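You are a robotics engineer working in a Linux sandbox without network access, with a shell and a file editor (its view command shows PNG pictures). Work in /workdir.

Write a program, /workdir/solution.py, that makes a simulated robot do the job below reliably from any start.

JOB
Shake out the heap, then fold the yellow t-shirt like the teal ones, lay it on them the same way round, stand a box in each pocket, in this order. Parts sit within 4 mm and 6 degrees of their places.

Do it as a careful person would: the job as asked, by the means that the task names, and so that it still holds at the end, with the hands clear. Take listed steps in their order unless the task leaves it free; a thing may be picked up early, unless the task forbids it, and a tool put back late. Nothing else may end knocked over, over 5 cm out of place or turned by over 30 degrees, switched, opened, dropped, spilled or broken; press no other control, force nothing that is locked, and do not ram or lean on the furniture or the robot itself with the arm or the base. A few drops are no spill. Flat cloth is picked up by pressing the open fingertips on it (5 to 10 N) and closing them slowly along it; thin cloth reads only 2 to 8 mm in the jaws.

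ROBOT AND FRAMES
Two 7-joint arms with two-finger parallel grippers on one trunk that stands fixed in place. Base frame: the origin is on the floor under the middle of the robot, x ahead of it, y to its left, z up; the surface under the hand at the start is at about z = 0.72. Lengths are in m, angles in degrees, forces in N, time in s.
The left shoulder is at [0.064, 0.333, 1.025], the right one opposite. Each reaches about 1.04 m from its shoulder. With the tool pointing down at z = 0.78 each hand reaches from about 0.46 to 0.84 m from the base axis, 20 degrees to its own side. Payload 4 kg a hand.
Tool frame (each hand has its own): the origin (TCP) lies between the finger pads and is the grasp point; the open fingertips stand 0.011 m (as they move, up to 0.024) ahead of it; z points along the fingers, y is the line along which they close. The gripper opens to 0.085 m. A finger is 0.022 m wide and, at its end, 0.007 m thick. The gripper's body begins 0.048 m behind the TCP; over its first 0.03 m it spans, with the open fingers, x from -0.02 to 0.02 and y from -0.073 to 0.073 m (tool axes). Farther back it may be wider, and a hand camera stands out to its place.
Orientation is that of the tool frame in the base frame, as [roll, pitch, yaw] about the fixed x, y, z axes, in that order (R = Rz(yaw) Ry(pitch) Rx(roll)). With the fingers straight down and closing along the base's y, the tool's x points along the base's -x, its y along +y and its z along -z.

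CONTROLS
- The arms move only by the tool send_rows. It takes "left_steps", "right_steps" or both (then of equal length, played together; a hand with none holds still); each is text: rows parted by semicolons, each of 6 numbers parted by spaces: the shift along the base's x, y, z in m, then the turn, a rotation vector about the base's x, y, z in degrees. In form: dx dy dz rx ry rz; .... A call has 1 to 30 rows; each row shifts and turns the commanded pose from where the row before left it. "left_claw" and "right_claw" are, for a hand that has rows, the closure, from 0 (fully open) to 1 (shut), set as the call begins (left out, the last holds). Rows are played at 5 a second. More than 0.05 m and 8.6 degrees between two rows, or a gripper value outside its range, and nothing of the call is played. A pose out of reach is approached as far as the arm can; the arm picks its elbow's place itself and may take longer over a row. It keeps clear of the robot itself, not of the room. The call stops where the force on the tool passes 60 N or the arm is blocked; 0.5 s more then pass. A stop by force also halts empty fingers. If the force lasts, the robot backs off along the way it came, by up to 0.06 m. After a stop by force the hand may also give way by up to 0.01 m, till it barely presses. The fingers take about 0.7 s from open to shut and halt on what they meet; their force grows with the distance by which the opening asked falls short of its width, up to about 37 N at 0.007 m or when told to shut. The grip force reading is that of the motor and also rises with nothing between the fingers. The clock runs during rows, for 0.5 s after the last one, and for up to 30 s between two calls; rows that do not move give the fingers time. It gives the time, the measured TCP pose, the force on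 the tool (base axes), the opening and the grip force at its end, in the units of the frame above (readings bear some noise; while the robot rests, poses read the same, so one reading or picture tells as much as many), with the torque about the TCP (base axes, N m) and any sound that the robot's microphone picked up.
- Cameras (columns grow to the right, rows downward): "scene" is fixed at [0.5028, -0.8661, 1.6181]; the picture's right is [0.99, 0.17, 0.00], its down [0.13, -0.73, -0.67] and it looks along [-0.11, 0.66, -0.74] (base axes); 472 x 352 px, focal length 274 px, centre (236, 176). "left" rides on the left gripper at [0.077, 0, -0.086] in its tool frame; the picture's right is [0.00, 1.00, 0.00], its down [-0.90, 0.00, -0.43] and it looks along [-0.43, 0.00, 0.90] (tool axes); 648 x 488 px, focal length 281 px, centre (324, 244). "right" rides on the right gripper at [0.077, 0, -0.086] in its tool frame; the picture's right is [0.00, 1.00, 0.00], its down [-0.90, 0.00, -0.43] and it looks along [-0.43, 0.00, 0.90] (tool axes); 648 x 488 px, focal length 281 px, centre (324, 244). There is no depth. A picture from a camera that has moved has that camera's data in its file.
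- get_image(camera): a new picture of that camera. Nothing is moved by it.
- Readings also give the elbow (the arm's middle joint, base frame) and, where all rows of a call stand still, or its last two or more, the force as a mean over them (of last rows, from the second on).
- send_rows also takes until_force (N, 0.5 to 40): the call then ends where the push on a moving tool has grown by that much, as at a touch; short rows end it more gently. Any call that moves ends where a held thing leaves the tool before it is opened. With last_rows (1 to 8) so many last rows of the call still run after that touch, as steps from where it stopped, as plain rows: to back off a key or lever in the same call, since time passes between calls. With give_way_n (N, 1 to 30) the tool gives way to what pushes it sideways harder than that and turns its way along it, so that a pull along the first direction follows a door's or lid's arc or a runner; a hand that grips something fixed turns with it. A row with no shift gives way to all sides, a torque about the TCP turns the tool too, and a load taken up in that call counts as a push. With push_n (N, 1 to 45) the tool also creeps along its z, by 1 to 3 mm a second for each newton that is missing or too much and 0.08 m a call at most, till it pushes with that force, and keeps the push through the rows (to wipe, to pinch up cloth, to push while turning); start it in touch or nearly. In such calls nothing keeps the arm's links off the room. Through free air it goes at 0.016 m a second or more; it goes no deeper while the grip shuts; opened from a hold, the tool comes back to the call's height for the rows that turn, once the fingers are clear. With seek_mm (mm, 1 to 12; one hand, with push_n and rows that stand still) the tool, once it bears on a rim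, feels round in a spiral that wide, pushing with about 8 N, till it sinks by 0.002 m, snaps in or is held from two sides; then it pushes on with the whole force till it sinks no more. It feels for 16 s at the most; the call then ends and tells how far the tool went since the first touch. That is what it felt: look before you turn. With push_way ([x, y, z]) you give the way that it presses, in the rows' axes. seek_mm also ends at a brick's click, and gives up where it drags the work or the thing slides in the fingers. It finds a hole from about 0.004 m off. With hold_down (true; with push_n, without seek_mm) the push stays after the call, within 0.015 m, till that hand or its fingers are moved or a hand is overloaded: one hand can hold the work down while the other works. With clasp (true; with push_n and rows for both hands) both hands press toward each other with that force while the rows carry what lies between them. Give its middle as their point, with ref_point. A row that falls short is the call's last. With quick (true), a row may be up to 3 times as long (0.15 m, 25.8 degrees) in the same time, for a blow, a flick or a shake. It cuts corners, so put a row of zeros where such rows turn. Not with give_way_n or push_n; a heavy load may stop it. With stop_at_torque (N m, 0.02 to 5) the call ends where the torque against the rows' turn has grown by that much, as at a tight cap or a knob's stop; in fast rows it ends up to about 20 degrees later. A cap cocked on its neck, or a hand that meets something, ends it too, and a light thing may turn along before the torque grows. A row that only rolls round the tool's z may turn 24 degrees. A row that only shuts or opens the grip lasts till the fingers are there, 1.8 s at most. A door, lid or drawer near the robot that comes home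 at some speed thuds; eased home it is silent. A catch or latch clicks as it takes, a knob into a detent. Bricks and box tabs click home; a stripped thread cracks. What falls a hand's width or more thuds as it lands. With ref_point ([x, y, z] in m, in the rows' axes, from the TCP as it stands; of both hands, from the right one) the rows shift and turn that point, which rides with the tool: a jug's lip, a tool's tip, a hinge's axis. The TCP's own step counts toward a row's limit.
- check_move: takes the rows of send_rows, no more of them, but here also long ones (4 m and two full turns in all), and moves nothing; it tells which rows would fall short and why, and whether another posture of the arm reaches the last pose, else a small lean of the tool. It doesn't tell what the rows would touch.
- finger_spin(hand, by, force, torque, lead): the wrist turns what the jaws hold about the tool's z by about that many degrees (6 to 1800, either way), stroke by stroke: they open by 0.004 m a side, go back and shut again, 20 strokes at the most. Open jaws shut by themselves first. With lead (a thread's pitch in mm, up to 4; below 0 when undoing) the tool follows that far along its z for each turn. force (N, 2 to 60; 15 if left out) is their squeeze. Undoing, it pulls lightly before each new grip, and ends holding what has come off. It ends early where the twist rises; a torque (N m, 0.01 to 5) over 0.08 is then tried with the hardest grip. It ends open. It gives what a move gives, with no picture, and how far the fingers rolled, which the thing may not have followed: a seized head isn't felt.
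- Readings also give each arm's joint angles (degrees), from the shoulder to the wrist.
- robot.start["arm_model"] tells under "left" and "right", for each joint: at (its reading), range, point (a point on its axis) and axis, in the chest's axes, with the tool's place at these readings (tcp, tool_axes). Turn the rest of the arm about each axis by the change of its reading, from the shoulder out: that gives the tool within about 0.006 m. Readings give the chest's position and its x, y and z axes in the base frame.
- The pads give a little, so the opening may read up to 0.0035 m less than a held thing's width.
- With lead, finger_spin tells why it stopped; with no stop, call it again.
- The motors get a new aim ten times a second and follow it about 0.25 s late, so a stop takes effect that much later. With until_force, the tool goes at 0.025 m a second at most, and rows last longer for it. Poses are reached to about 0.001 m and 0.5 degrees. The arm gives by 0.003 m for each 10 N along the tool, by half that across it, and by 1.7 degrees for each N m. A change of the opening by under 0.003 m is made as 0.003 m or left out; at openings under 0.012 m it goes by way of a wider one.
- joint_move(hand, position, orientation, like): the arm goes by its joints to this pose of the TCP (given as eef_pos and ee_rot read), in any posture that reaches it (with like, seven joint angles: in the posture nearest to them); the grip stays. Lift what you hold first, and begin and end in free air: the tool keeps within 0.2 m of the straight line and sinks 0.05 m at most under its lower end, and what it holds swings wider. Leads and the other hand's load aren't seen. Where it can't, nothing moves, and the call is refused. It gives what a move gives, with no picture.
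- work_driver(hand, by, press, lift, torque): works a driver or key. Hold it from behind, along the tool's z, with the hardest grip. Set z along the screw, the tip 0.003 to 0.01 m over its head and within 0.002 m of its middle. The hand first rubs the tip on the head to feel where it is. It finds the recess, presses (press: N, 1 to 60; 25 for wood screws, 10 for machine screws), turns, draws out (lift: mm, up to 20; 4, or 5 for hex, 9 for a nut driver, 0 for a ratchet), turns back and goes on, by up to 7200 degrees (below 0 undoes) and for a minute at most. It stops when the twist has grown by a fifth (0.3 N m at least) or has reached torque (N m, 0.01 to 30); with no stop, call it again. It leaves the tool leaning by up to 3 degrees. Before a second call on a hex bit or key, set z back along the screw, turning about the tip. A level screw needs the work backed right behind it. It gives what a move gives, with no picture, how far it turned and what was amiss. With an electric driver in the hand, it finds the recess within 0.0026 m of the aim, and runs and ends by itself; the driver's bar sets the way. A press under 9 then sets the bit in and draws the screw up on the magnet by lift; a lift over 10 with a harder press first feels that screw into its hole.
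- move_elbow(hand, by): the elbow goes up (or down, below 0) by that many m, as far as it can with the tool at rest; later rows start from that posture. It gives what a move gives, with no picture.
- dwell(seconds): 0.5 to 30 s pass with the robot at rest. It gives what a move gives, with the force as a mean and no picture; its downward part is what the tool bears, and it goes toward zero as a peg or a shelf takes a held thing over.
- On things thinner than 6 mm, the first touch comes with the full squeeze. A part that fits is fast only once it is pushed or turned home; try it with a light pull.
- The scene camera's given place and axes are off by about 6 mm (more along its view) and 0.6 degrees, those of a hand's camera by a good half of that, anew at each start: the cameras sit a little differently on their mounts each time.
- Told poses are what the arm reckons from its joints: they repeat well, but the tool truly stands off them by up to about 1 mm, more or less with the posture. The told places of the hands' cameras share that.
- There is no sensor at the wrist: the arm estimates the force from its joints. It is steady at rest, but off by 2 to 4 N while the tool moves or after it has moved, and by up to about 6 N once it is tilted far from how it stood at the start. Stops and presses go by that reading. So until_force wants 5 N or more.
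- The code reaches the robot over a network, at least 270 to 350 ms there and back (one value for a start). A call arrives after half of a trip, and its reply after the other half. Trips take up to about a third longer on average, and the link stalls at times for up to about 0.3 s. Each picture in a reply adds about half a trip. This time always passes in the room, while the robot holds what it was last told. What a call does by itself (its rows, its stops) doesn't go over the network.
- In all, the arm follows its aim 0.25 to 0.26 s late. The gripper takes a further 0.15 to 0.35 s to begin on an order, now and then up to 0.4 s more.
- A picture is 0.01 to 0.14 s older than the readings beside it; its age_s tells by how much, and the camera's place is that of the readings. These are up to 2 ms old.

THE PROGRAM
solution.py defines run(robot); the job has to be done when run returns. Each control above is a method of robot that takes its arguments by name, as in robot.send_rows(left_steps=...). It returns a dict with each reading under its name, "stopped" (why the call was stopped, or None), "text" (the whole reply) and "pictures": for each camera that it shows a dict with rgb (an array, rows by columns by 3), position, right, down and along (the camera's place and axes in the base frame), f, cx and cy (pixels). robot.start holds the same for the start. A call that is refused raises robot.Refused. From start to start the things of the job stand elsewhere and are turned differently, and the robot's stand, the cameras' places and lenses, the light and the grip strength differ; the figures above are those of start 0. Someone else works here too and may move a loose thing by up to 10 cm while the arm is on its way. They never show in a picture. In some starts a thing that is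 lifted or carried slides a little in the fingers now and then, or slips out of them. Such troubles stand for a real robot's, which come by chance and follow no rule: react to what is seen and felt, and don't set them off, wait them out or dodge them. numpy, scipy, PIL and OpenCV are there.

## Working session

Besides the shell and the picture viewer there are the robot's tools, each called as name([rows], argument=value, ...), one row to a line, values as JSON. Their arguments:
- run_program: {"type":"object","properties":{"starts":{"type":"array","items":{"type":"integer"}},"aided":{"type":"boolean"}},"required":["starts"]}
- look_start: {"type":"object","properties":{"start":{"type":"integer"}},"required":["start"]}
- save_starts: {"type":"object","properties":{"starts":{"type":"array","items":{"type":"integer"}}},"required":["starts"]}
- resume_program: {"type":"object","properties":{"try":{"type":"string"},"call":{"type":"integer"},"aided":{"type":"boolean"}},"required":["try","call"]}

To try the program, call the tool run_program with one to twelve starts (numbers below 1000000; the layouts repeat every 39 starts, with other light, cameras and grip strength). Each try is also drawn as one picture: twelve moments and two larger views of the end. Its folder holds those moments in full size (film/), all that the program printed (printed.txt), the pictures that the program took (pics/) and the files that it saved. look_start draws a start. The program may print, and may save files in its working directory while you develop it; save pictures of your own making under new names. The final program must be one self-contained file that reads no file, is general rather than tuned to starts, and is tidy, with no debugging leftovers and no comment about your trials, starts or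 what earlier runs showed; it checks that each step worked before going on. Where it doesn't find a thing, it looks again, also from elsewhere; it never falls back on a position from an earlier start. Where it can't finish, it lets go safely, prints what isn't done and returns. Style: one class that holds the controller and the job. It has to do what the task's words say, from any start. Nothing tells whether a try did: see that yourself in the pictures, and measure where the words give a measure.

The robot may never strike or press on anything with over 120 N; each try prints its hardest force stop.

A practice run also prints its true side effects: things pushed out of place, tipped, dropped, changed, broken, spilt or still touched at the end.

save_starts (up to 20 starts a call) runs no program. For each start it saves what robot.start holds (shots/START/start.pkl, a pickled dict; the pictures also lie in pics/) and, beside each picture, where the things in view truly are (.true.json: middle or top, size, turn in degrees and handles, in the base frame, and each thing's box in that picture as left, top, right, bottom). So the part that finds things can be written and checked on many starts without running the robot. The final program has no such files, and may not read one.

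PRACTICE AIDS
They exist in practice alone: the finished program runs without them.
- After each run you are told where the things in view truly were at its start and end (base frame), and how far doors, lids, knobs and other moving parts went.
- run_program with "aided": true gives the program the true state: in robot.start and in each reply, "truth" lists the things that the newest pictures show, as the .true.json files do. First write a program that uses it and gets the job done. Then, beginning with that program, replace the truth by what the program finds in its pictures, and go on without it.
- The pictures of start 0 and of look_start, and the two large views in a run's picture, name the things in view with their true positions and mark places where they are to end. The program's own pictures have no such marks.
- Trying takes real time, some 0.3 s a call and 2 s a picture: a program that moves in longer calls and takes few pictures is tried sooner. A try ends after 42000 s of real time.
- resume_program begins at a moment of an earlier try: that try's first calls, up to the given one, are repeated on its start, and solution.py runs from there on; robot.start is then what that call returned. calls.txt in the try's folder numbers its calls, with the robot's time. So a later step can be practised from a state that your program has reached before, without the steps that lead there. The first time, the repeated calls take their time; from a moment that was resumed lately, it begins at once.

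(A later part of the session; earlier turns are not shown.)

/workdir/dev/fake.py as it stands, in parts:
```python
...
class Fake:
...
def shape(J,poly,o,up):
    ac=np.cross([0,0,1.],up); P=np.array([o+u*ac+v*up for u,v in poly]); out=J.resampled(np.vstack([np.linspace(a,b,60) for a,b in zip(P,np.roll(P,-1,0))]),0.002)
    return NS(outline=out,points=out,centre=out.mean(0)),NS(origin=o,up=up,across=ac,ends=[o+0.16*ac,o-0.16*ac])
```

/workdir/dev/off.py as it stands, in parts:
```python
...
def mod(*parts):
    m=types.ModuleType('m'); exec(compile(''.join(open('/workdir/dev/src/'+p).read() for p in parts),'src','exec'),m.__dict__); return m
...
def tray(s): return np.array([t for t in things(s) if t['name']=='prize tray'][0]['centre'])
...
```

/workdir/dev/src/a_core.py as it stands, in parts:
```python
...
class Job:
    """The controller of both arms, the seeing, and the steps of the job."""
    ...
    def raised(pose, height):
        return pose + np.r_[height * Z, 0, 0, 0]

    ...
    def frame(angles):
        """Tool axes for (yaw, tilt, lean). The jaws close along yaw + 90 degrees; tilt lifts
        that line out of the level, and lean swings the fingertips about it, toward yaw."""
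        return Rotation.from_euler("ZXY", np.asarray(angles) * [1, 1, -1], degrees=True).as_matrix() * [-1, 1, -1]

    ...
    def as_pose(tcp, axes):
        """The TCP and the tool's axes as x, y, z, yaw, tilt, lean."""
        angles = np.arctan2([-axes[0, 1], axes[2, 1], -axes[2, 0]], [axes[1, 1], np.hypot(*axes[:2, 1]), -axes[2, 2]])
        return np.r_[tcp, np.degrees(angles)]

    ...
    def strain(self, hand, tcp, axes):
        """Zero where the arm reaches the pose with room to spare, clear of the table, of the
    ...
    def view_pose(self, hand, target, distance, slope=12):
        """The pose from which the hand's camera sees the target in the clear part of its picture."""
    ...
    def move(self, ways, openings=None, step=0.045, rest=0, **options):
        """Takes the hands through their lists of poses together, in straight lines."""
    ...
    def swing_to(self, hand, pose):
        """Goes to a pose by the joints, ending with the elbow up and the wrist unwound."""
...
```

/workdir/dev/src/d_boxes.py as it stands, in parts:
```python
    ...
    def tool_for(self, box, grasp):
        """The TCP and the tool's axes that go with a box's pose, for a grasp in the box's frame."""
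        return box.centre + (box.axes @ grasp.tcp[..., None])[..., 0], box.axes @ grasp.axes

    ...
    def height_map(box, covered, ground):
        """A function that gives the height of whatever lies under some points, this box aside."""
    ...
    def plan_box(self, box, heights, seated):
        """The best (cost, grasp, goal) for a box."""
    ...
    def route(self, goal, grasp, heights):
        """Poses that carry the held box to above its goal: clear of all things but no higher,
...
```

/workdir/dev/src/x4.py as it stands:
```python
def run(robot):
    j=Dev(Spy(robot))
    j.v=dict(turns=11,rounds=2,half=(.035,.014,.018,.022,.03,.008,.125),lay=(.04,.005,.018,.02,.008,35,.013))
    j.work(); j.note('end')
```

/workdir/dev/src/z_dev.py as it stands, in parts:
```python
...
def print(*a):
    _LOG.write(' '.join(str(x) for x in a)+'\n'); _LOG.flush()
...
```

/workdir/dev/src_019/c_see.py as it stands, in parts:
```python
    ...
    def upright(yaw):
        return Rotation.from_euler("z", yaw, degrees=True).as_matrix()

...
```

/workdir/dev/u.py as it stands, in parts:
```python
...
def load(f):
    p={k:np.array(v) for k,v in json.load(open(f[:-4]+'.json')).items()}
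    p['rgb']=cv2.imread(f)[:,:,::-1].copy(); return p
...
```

```bash
cd /workdir/dev/src; cat c_see.py; cat ../ed.py
```

```text
    # ------------------------------------------------------------------ measuring pockets and boxes

    @staticmethod
    def read(image, pixels):
        """A one-channel image's values at any array of pixels."""
        return ndimage.map_coordinates(image, [pixels[..., 1], pixels[..., 0]], order=1, mode="nearest")

    @staticmethod
    def in_view(picture, pixels, rows=CLEAR_ROWS):
        return (pixels.min(-1) > 2) & (pixels[..., 0] < 2 * picture.cx - 3) & (pixels[..., 1] < rows)

    def edge_pixels(self, picture, points, along, inside):
        """Where points on edges appear, and the ways across these edges, away from inside."""
        pixels = self.project(picture, points)
        normals = (self.project(picture, points + 0.001 * along) - pixels)[..., ::-1] * [1, -1]
        normals *= np.sign(((pixels - self.project(picture, inside)) * normals).sum(-1, keepdims=True))
        return pixels, normals / (np.linalg.norm(normals, axis=-1, keepdims=True) + 1e-9)

    def fit_edges(self, pictures, shade, model, spread, reaches):
        """Changes a model, by about `spread` at most, till its edges lie where a shade of the pictures
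        falls off. Returns the change, and the share of the edges that were found in their places."""
        change, share = np.zeros(len(spread)), 0.0
        for reach in reaches:
            steps, found = np.arange(-reach, reach + 0.1, 0.25), []
            for picture in pictures:
                pixels, normals, used = model(change, picture)
                values = self.read(getattr(picture, shade), pixels[:, None] + steps[:, None] * normals[:, None])
                fall = -4 * ndimage.gaussian_filter1d(values, 2, order=1, mode="nearest")
                peak = np.argmax(fall * (1 - 0.5 * (steps / reach) ** 2), axis=1)
                found.append((pixels + steps[peak, None] * normals, normals, used, used & (fall.max(1) > 0.02)))

            def misses(c):
                return np.concatenate([((model(c, picture)[0] - pixels) * normals).sum(1)[clear]
                                       for picture, (pixels, normals, _, clear) in zip(pictures, found)])

            change = least_squares(lambda c: np.r_[misses(c), 0.5 * c / spread], change, x_scale=spread,
                                   loss="cauchy", f_scale=reach / 3, max_nfev=15).x
            share = (abs(misses(change)) < 1).sum() / max(sum(used.sum() for _, _, used, _ in found), 1)
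        return change, share

    def pockets(self, block):
        """The middles of the pockets' floors. A block is x, y, z and yaw."""
        return block[:3] - POCKET_DEPTH * Z + POCKETS @ self.upright(block[3]).T

    @staticmethod
    def upright(yaw):
        return Rotation.from_euler("z", yaw, degrees=True).as_matrix()

    def rim_edges(self, picture, block):
        """The edges of the block's grey top. Beyond each lies a darker wall, or else a paler floor."""
        axes = self.upright(block[3])
        outward = np.repeat([X, -X, Y, -Y], 5, axis=0)
        along = np.cross(Z, outward)
        ring = outward / 2 + along * np.tile(np.linspace(-0.36, 0.36, 5), 4)[:, None]
        points = block[:3] + np.vstack([*(POCKETS[:, None] + ring * POCKET), BLOCK_MIDDLE + ring * BLOCK]) @ axes.T
        beyond = np.vstack([-outward] * len(POCKETS) + [outward]) @ axes.T
        wall = ((picture.position - points) * beyond).sum(1, keepdims=True) / (picture.position[2] - block[2])
        pixels, normals = self.edge_pixels(picture, points, np.cross(Z, beyond), points - 0.01 * beyond * np.sign(wall))
        hidden = sum(self.read(picture.orange, pixels + step * normals) for step in (-4, 0, 4)) > 0
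        return pixels, normals, self.in_view(picture, pixels) & ~hidden & (abs(wall[:, 0] - 0.035) > 0.045)

    def refit_block(self, pictures, block, spread, reaches):
        change, share = self.fit_edges(pictures, "brightness", lambda c, p: self.rim_edges(p, block + c),
                                       np.array([spread, spread, 0.0005, 300 * spread]), reaches)
        return block + change, share

    def find_block(self, picture, near, yaw):
        """The block's rough place: where its pockets are pale, or hold boxes, and all round them is dark."""
        points, colour = self.top_view(picture, self.at(near, POCKET_RIM), 0.25)
        pale = np.minimum(ndimage.uniform_filter(colour[..., 0], 4), 0.9)

        def beside(image, offset):
            return np.roll(image, -np.round(offset[:2] / 0.002).astype(int), (0, 1))

        options = []
        for turned in yaw + np.arange(-15, 16, 3.0):
            axes = self.upright(turned)
            hole = np.min([pale - (beside(pale, d) + beside(pale, -d)) / 2 for d in (axes * (POCKET / 2 + 0.009)).T[:2]], 0)
            score = np.sum([np.minimum(beside(hole, middle), 0.25) for middle in POCKETS @ axes.T], 0)
            score = ndimage.uniform_filter(score, 5)
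            options.append((score.max(), np.r_[points.reshape(-1, 3)[score.argmax()], turned]))
        score, block = max(options, key=lambda option: option[0])
        return block if score > 0.8 else None

    def box_edges(self, picture, centre, axes, rows=CLEAR_ROWS):
        """Points on the edges of a box, or of many, and which of them lie on its outline."""
        sides = np.array([np.roll([0, a, b], k) for k in range(3) for a in (1, -1) for b in (1, -1)]).repeat(5, 0)
        along = 1.0 - abs(sides)
        points = (sides / 2 + along * np.tile(np.linspace(-0.4, 0.4, 5), 12)[:, None]) * (BOX - 2 * BOX_ROUNDING)
        centre, turned = centre[..., None, :], np.swapaxes(axes, -1, -2)
        facing = ((picture.position - centre) @ axes * sides > BOX / 2).sum(-1)
        points = centre + points @ turned
        pixels, normals = self.edge_pixels(picture, points, along @ turned, centre)
        pixels += normals * BOX_ROUNDING * picture.f / ((points - picture.position) @ picture.along)[..., None]
        sunk = (points - self.block[:3]) @ self.upright(self.block[3]) - BLOCK_MIDDLE
        sunk = (abs(sunk) < BLOCK / 2)[..., :2].all(-1) & (sunk[..., 2] < 0.003)
        return pixels, normals, (facing == 1) & ~sunk & self.in_view(picture, pixels, rows)

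    def refit_box(self, pictures, box, spread, reaches=(6, 4, 2, 2), rows=CLEAR_ROWS):
        """The box moved onto its outline in the pictures; spread is in m and degrees, in its own axes."""
        def moved(change):
            return (box.centre + box.axes @ change[:3],
                    box.axes @ Rotation.from_rotvec(change[3:], degrees=True).as_matrix())

        change, share = self.fit_edges(pictures, "unprinted", lambda c, p: self.box_edges(p, *moved(c), rows),
                                       np.array(spread, float), reaches)
        centre, axes = moved(change)
        return SimpleNamespace(centre=centre, axes=axes, share=share)

    def resting(self, yaws, tilts=(90,)):
        """The axes of a box that stands, or is tipped onto its back or its side, at each yaw."""
        rests = Rotation.from_rotvec([0 * X] + [tilt * way for tilt in tilts for way in (X, Y)], degrees=True).as_matrix()
        return np.array([self.upright(yaw) @ rest for rest in rests for yaw in yaws])

    def find_box(self, pictures, foot):
        """The box whose outline fits the pictures best near a point on the surface, or None.
        On the block it may hang in a pocket at any slant."""
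        ticks = np.arange(-0.021, 0.022, 0.003)
        lifts, tilts = ((0, -0.012), (90, 25, -25, 55, -55)) if foot[2] == POCKET_RIM else ((0.002,), (90,))
        places = foot + np.stack(np.meshgrid(ticks, ticks, lifts), -1).reshape(-1, 3)
        masks = [ndimage.gaussian_filter(picture.orange, 1) for picture in pictures]
        guesses = []
        for axes in self.resting(range(0, 180, 12), tilts):
            centres, score = places + abs(axes[2]) @ BOX / 2 * Z, 0
            for picture, mask in zip(pictures, masks):
                pixels, normals, used = self.box_edges(picture, centres, axes)
                step = 2 * self.read(mask, pixels - 3 * normals) - self.read(mask, pixels + 3 * normals)
                score = score + (step * used).sum(1) / np.maximum(used.sum(1), 20)
            guesses.append((score.max(), SimpleNamespace(centre=centres[score.argmax()], axes=axes)))
        guesses.sort(key=lambda guess: -guess[0])
        box = max((self.refit_box(pictures, guess, [0.005] * 3 + [6] * 3) for _, guess in guesses[:5]),
                  key=lambda box: box.share)
        if self.top_sign(pictures, box) < (0 if box.axes[2, 2] < 0.7 else -0.5):
            box.axes = box.axes * [1, -1, -1]
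        return box if box.share > 0.5 else None

    def top_sign(self, pictures, box):
        """Above zero where the print is the right way up: the stack of wafers on a broad face
        narrows upward, and the barcode on a narrow face is at the bottom."""
        marks = {0: [(0, u, v) for u in (-0.005, 0, 0.005) for v in (-0.022, -0.019)],
                 1: [(u, 0, v) for u, v in ((-0.01, -0.007), (-0.01, -0.004), (0.01, -0.007), (0.01, -0.004),
                                            (-0.003, 0.012), (0.003, 0.012))]}
        signs = []
        for picture in pictures:
            view = self.unit(picture.position - box.centre) @ box.axes
            k = int(abs(view[1]) > abs(view[0]))
            face = np.array(marks[k]) + np.sign(view[k]) * BOX[k] / 2 * np.eye(3)[k]
            pale, plain = (self.read(picture.redness, self.project(picture, box.centre + face * flip @ box.axes.T)).mean()
                           for flip in ([1, 1, 1], [1, 1, -1]))
            signs.append((plain - pale) / (plain + pale + 0.1) * (abs(view[k]) > 0.3))
        return np.mean(signs)

    def orange(self, pictures, points):
        """Which points are orange in every picture that shows them, glare aside, and in half of them at least."""
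        shown, red, other = np.zeros((3,) + points.shape[:-1])
        for picture in pictures:
            pixels = self.project(picture, points)
            inside, orange = self.in_view(picture, pixels), self.read(picture.orange, pixels) > 0.5
            shown += inside
            red += inside & orange
            other += inside & ~orange & (self.read(picture.glare, pixels) < 0.5)
        return (shown > 1) & (2 * red >= shown) & (other == 0)
def sub(p,a,b):
    s=open(p).read(); assert s.count(a)==1,(p,a,s.count(a)); open(p,'w').write(s.replace(a,b))
def between(p,a,b,new):
    s=open(p).read(); i=s.index(a); j=s.index(b,i) if b else len(s); open(p,'w').write(s[:i]+new+s[j:])
A,B,C,D,ZD=('/workdir/dev/src/'+n for n in ('a_core.py','b_cloth.py','c_see.py','d_boxes.py','z_dev.py'))
```

```bash
cd /workdir/dev; cat fake.py; cat t7.py; ./mk.sh a_core.py b_cloth.py c_see.py d_boxes.py z_dev.py x4.py; python3 -m pyflakes /workdir/solution.py 2>&1 | head
```

```text
from off import *
import pickle
from scipy.spatial.transform import Rotation as Rot
class Fake:
    class Refused(Exception): pass
    def __init__(s,n): s.start={k:v for k,v in pickle.load(open(f'/workdir/shots/{n}/start.pkl','rb')).items() if k!='pictures'}; s.o=dict(s.start); s.o['stopped']=None; s.bad=[]; s.rows=0; s.tag=''
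    def joint_move(s,hand,position,orientation,like):
        s.o[hand+'_eef_pos']=position; s.o[hand+'_ee_rot']=orientation; return dict(s.o)
    def get_image(s,camera): return {'pictures':{camera:None}}
    def send_rows(s,**a):
        for h in('left','right'):
            if h+'_steps' not in a: continue
            R=Rot.from_euler('xyz',s.o[h+'_ee_rot'],degrees=True); p=np.array(s.o[h+'_eef_pos']); rows=np.array([[float(v) for v in r.split()] for r in a[h+'_steps'].split(';')])
            assert len(rows)<=30
            if 'until_force' in a: rows=rows[:2]
            for r in rows:
                k=3 if a.get('quick') else 1
                assert np.linalg.norm(r[:3])<=0.05*k and np.linalg.norm(r[3:])<=8.6*k,r
                p=p+r[:3]; R=Rot.from_rotvec(r[3:],degrees=True)*R
                d,b,ro=s.J.posture(h,p,R.as_matrix())
                if d>0.728 or d<0.245 or b>118 or abs(ro)>172: s.bad.append((s.tag,h,np.round(p,2).tolist(),round(float(d),3),int(b),int(ro)))
            s.o[h+'_eef_pos']=p; s.o[h+'_ee_rot']=R.as_euler('xyz',degrees=True)
            if h+'_claw' in a: s.o[h+'_finger_gap']=max(0.003,0.085*(1-a[h+'_claw']))
        s.rows+=len(rows); s.o['time']=s.rows*0.2
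        return dict(s.o)
def shape(J,poly,o,up):
    ac=np.cross([0,0,1.],up); P=np.array([o+u*ac+v*up for u,v in poly]); out=J.resampled(np.vstack([np.linspace(a,b,60) for a,b in zip(P,np.roll(P,-1,0))]),0.002)
    return NS(outline=out,points=out,centre=out.mean(0)),NS(origin=o,up=up,across=ac,ends=[o+0.16*ac,o-0.16*ac])
from fake import *
m=mod('a_core.py','b_cloth.py')
X,Y,Z=np.eye(3)
T=[(-.158,0),(.158,0),(.158,.26),(.2,.24),(.24,.32),(.131,.386),(.051,.426),(0,.415),(-.051,.426),(-.131,.386),(-.24,.32),(-.2,.24),(-.158,.26)]
for s in map(int,sys.argv[1].split(',')):
    r=Fake(s); J=m.Job(r); r.J=J; t=tray(s); J.note=lambda *a:0; J.picture=lambda c:0; J.show=lambda:0; J.profile=lambda *a:0; J.print_share=lambda *a:1
    J.find_pile=lambda *a:0; J.collar=m.X; J.pile=np.array([t[0]+.057,t[1],m.PILE_TOP]); J.survey()
    J.v=dict(half=(.035,.014,.018,.022,.03,.008,.125),lay=(.04,.005,.018,.02,.008,35,.013))
    J.stand=lambda ps:J.move({h:[p] for h,p in ps.items()})
    o=np.array([J.near,J.area[1],.72])
    def S(poly,o=o):
        sh,f=shape(J,poly,o,X); sh.area=abs(cv2.contourArea(np.float32(poly))); return sh,f
    flat,f=S(T); one,_=S([(min(u,.101),v) for u,v in T]); two,_=S([(np.clip(u,-.09,.101),v) for u,v in T])
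    box=[(-.095,0),(.095,0),(.095,.222),(-.095,.222)]
    Q=[one,two,S(box)[0],S(box,np.array([J.near+.02,np.clip(0,J.pile[1]+.33,J.area[1]),.72]))[0]]
    look=lambda:J.stand({'left':J.view_pose('left',J.area,.58),'right':J.parked('right')})
    J.see_shirt=lambda:(look(),Q.pop(0))[1]
    old=J.plan
    def plan(h,*a,**k):
        p=old(h,*a,**k); len(p)>1 and len(sys.argv)>2 and print(' ',r.tag,h,*[np.round(q[3:]).astype(int).tolist() for q in p[::2]+p[-1:]]); return p
    J.plan=plan
    r.tag='hem'; look(); J.lay_by_hem(f); r.tag='sleeves'; look(); J.spread_sleeves(flat,f); r.tag='ends'; look(); J.lay_by_ends(S([(-.25,.2),(0,.1),(.25,.2),(0,.3)])[0],Y)
    r.tag='diag'; look(); J.lay_by_ends(S([(-.12,-.02),(.25,.2),(-.25,.25)])[0],-X); look()
    sh=flat
    for side in (1,-1): r.tag=f'side{side}'; sh,f=J.fold_side(sh,f,side)
    r.tag='half'; hem,pk=J.fold_half(sh,f); r.tag='spin'; J.turn_round(pk); r.tag='lay'; J.lay_on_pile(.2)
    d={}
    for b in r.bad: d.setdefault(b[:2],[]).append(b[2:])
    print(s,t[:2],*[(k,len(v),v[len(v)//2]) for k,v in d.items()],sep='\n   ')
python3.13: No module named pyflakes
```

```bash
cd /workdir/dev; cat off.py; cat > t8.py <<'E'
from fake import *
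import json,time
m=mod('a_core.py','b_cloth.py','c_see.py','d_boxes.py')
X,Y,Z=np.eye(3)
for s in map(int,sys.argv[1].split(',')):
    r=Fake(s); J=m.Job(r); r.J=J; t=tray(s); J.note=lambda *a:0; J.picture=lambda c:0
    J.collar=X; J.pile=np.array([t[0]+.057,t[1],m.PILE_TOP]); J.block=J.first_block=np.r_[J.pile[0]-.22,J.pile[1],m.POCKET_RIM,-90]
    J.near=.31; J.area=np.array([.53,.2,.72])
    J.swing_to('right',J.view_pose('right',J.pile,.4)); J.stand=lambda ps:J.move({h:[p] for h,p in ps.items()})
    T=[q for q in json.load(open(f'/workdir/shots/{s}/pics/000_scene.true.json')) if q['name']=='wafer cube box'] if s>=0 else []
    seated=np.zeros(5,bool)
    for k,q in enumerate(T):
        ground=J.ground(seated)
        cov=np.zeros(ground.shape[:2],bool)
        for o in T[k:]: cov|=np.linalg.norm((ground-o['centre'])[...,:2],axis=-1)<.024
        box=NS(centre=np.array(q['centre']),axes=J.upright(q['yaw']),share=1)
        h=J.height_map(box,cov,ground); t0=time.time()
        cost,grasp,goal=J.plan_box(box,h,seated)
        pose=J.as_pose(*J.tool_for(box,grasp)); J.move({'right':[J.raised(pose,.025)]})
        R=J.route(goal,grasp,h)
        print(s,k,'cost',round(cost),goal.pocket,'t %.1f'%(time.time()-t0),np.round(pose*[1e3,1e3,1e3,1,1,1]).astype(int),'z',np.round(R[:,2]*1e3).astype(int),'x',np.round(R[::3,0]*1e3).astype(int),'strain',J.strain('right',R[:,:3],J.frame(R[:,3:])).max().round())
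        if goal.pocket is not None: seated[goal.pocket]=True
E
ls ../shots/14 ../shots/14/pics; python3 t8.py 14,21,31,11,2
```

```text
import sys,types,json,glob,cv2,numpy as np
from types import SimpleNamespace as NS
def mod(*parts):
    m=types.ModuleType('m'); exec(compile(''.join(open('/workdir/dev/src/'+p).read() for p in parts),'src','exec'),m.__dict__); return m
def pic(J,f):
    p=NS(**json.load(open(f[:-4]+'.json'))); p.rgb=cv2.imread(f)[:,:,::-1].copy(); return J.balanced(p)
def things(s): return json.load(open(f'/workdir/shots/{s%39}/pics/000_scene.true.json'))['things']
def tray(s): return np.array([t for t in things(s) if t['name']=='prize tray'][0]['centre'])
def canvas(J,p,c,half=0.3,res=0.002):
    pts,col=J.top_view(p,np.array(c,float),half,res); im=np.clip(col*200,0,255).astype('u1')[::-1,::-1,::-1].copy(); n=im.shape[0]
    return im,lambda q:(int(round(n-1-(q[1]-c[1]+half)/res)),int(round(n-1-(q[0]-c[0]+half)/res)))
def grid(ims,k):
    z=ims[0]*0; ims=ims+[z]*(-len(ims)%k); cv2.imwrite('/workdir/dev/a.png',np.vstack([np.hstack(ims[i:i+k]) for i in range(0,len(ims),k)]))
def shots(run):
    """call number -> picture file"""
    d=f'/workdir/runs/{run}'; fs=[f for f in sorted(glob.glob(d+'/pics/*.png'),key=lambda f:int(f.split('/')[-1].split('_')[0])) if not f.split('/')[-1].startswith('000')]
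    ns=[int(l.split()[0]) for l in open(d+'/calls.txt') if 'get_image' in l]
    return dict(zip(ns[-len(fs):],fs))
../shots/14:
pics
start.pkl

../shots/14/pics:
000_left.json
000_left.png
000_left.true.json
000_right.json
000_right.png
000_right.true.json
000_scene.json
000_scene.png
000_scene.true.jsonTraceback (most recent call last):
  File "/workdir/dev/t8.py", line 10, in <module>
    T=[q for q in json.load(open(f'/workdir/shots/{s}/pics/000_scene.true.json')) if q['name']=='wafer cube box'] if s>=0 else []
                                                                                     ~^^^^^^^^
TypeError: string indices must be integers, not 'str'
```

```bash
cd /workdir/dev; sed -i "s/^    T=\[q for q in json.*/    T=[q for q in things(s) if q['name']=='wafer cube box']/" t8.py; python3 t8.py 14,21,31,11,2
```

```text
14 0 cost 3 0 t 0.4 [ 346 -555  783 -132    0    0] z [865 865 865 865 828 819 819 819 819 819 819 819 819] x [346 382 397 382 347] strain 0.0
14 1 cost 4 1 t 0.4 [ 418 -533  783 -168    0    0] z [793 819 819 819 879 879 879 879 879 819 819 819 819] x [418 415 411 408 404] strain 0.0
14 2 cost 7 2 t 0.4 [ 554 -573  783  177    0    0] z [808 808 808 793 879 879 879 879 879 879 819 819 819] x [554 502 451 399 347] strain 0.0
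14 3 cost 10 3 t 0.5 [ 576 -494  783  180    0    0] z [819 842 879 879 879 879 879 879 879 879 879 879 879] x [576 533 490 447 404] strain 0.0
14 4 cost 14 4 t 0.4 [ 638 -525  783 -180    0    0] z [793 793 793 819 842 879 879 879 879 879 879 859 859] x [638 565 492 420 347] strain 0.0
21 0 cost 2 0 t 0.4 [ 324 -775  783  178    0    0] z [865 865 865 819 819 819 819 819 819 819 819 819 819] x [324 343 347 330 297] strain 0.0
21 1 cost 7 1 t 0.4 [ 307 -880  763  -93    0    0] z [793 793 865 865 865 865 865 879 879 879 879 819 819] x [307 330 347 354 354] strain 0.0
21 2 cost 8 2 t 0.4 [ 456 -804  783 -164    0    0] z [793 865 865 865 879 879 879 879 879 819 819 819 819] x [456 416 377 337 297] strain 0.0
21 3 cost 17 3 t 0.4 [ 522 -775  783  -92    0    0] z [793 793 819 819 879 879 879 879 879 879 879 879 879] x [522 480 438 396 354] strain 0.0
21 4 cost 20 4 t 0.4 [ 381 -782  783 -114    0    0] z [793 793 793 819 819 819 819 819 819 819 859 859 859] x [381 366 347 324 297] strain 0.0
31 0 cost 17 3 t 0.4 [ 561 -554  783 -103    0    0] z [819 819 879 879 879 879 879 879 879 879 879 879 879] x [561 497 432 368 304] strain 0.0
31 1 cost 10 1 t 0.4 [ 345 -547  783  111    0    6] z [819 879 879 879 879 879 879 879 879 879 879 879 859] x [346 335 325 315 305] strain 0.0
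31 2 cost 16 0 t 0.7 [ 243 -559  781  174    0   30] z [791 817 817 857 857 857 857 857 857 857 857 857 857] x [243 281 297 283 247] strain 0.0
31 3 cost 15 2 t 0.4 [ 417 -623  783  109    0   12] z [793 793 793 819 879 879 879 879 879 879 859 859 859] x [417 375 333 291 249] strain 0.0
31 4 cost 21 4 t 0.8 [ 574 -620  783 -104    0   12] z [793 793 793 793 793 819 844 879 879 879 879 859 859] x [574 493 412 331 249] strain 0.0
11 0 cost 2 0 t 0.4 [ 450 -428  783  176    0    0] z [793 819 865 865 865 819 819 819 819 819 819 819 819] x [450 484 497 482 447] strain 0.0
11 1 cost 4 1 t 0.4 [ 527 -402  783  156    0    0] z [819 842 879 879 879 879 879 879 879 879 879 819 819] x [527 521 515 510 504] strain 0.0
11 2 cost 9 2 t 0.4 [ 529 -476  783 -115    0    0] z [793 793 793 819 819 819 819 819 819 819 819 819 819] x [529 515 497 474 447] strain 0.0
11 3 cost 11 3 t 0.4 [ 648 -435  783  176    0    0] z [793 793 793 819 879 879 879 879 879 879 879 879 879] x [648 612 576 540 504] strain 0.0
11 4 cost 14 4 t 0.4 [ 741 -414  783  159    0    0] z [793 793 819 842 879 879 879 879 879 879 879 859 859] x [741 667 594 520 447] strain 0.0
2 0 cost 2 0 t 0.8 [ 316 -285  783 -176    0    0] z [793 819 819 819 819 819 819 819 819 819 819 819 819] x [316 340 347 330 297] strain 0.0
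2 1 cost 3 1 t 0.4 [ 409 -278  783  177    0    0] z [793 819 879 879 879 879 879 879 879 879 879 879 819] x [409 395 381 368 354] strain 0.0
2 2 cost 7 2 t 0.4 [ 475 -282  783  179    0    0] z [793 793 819 879 879 879 879 879 879 819 859 859 859] x [475 431 386 342 297] strain 0.0
2 3 cost 11 3 t 0.4 [ 541 -286  783  175    0    0] z [793 793 793 819 879 879 879 879 879 879 879 879 879] x [541 494 448 401 354] strain 0.0
2 4 cost 19 4 t 0.5 [ 607 -289  783   87    0    0] z [793 793 793 793 819 819 879 879 879 879 879 859 859] x [607 530 452 375 297] strain 0.0
```

```bash
cd /workdir/dev; ./mk.sh a_core.py b_cloth.py c_see.py d_boxes.py z_dev.py x4.py; rm -rf src_025; cp -r src src_025
```

```text
(no output)
```

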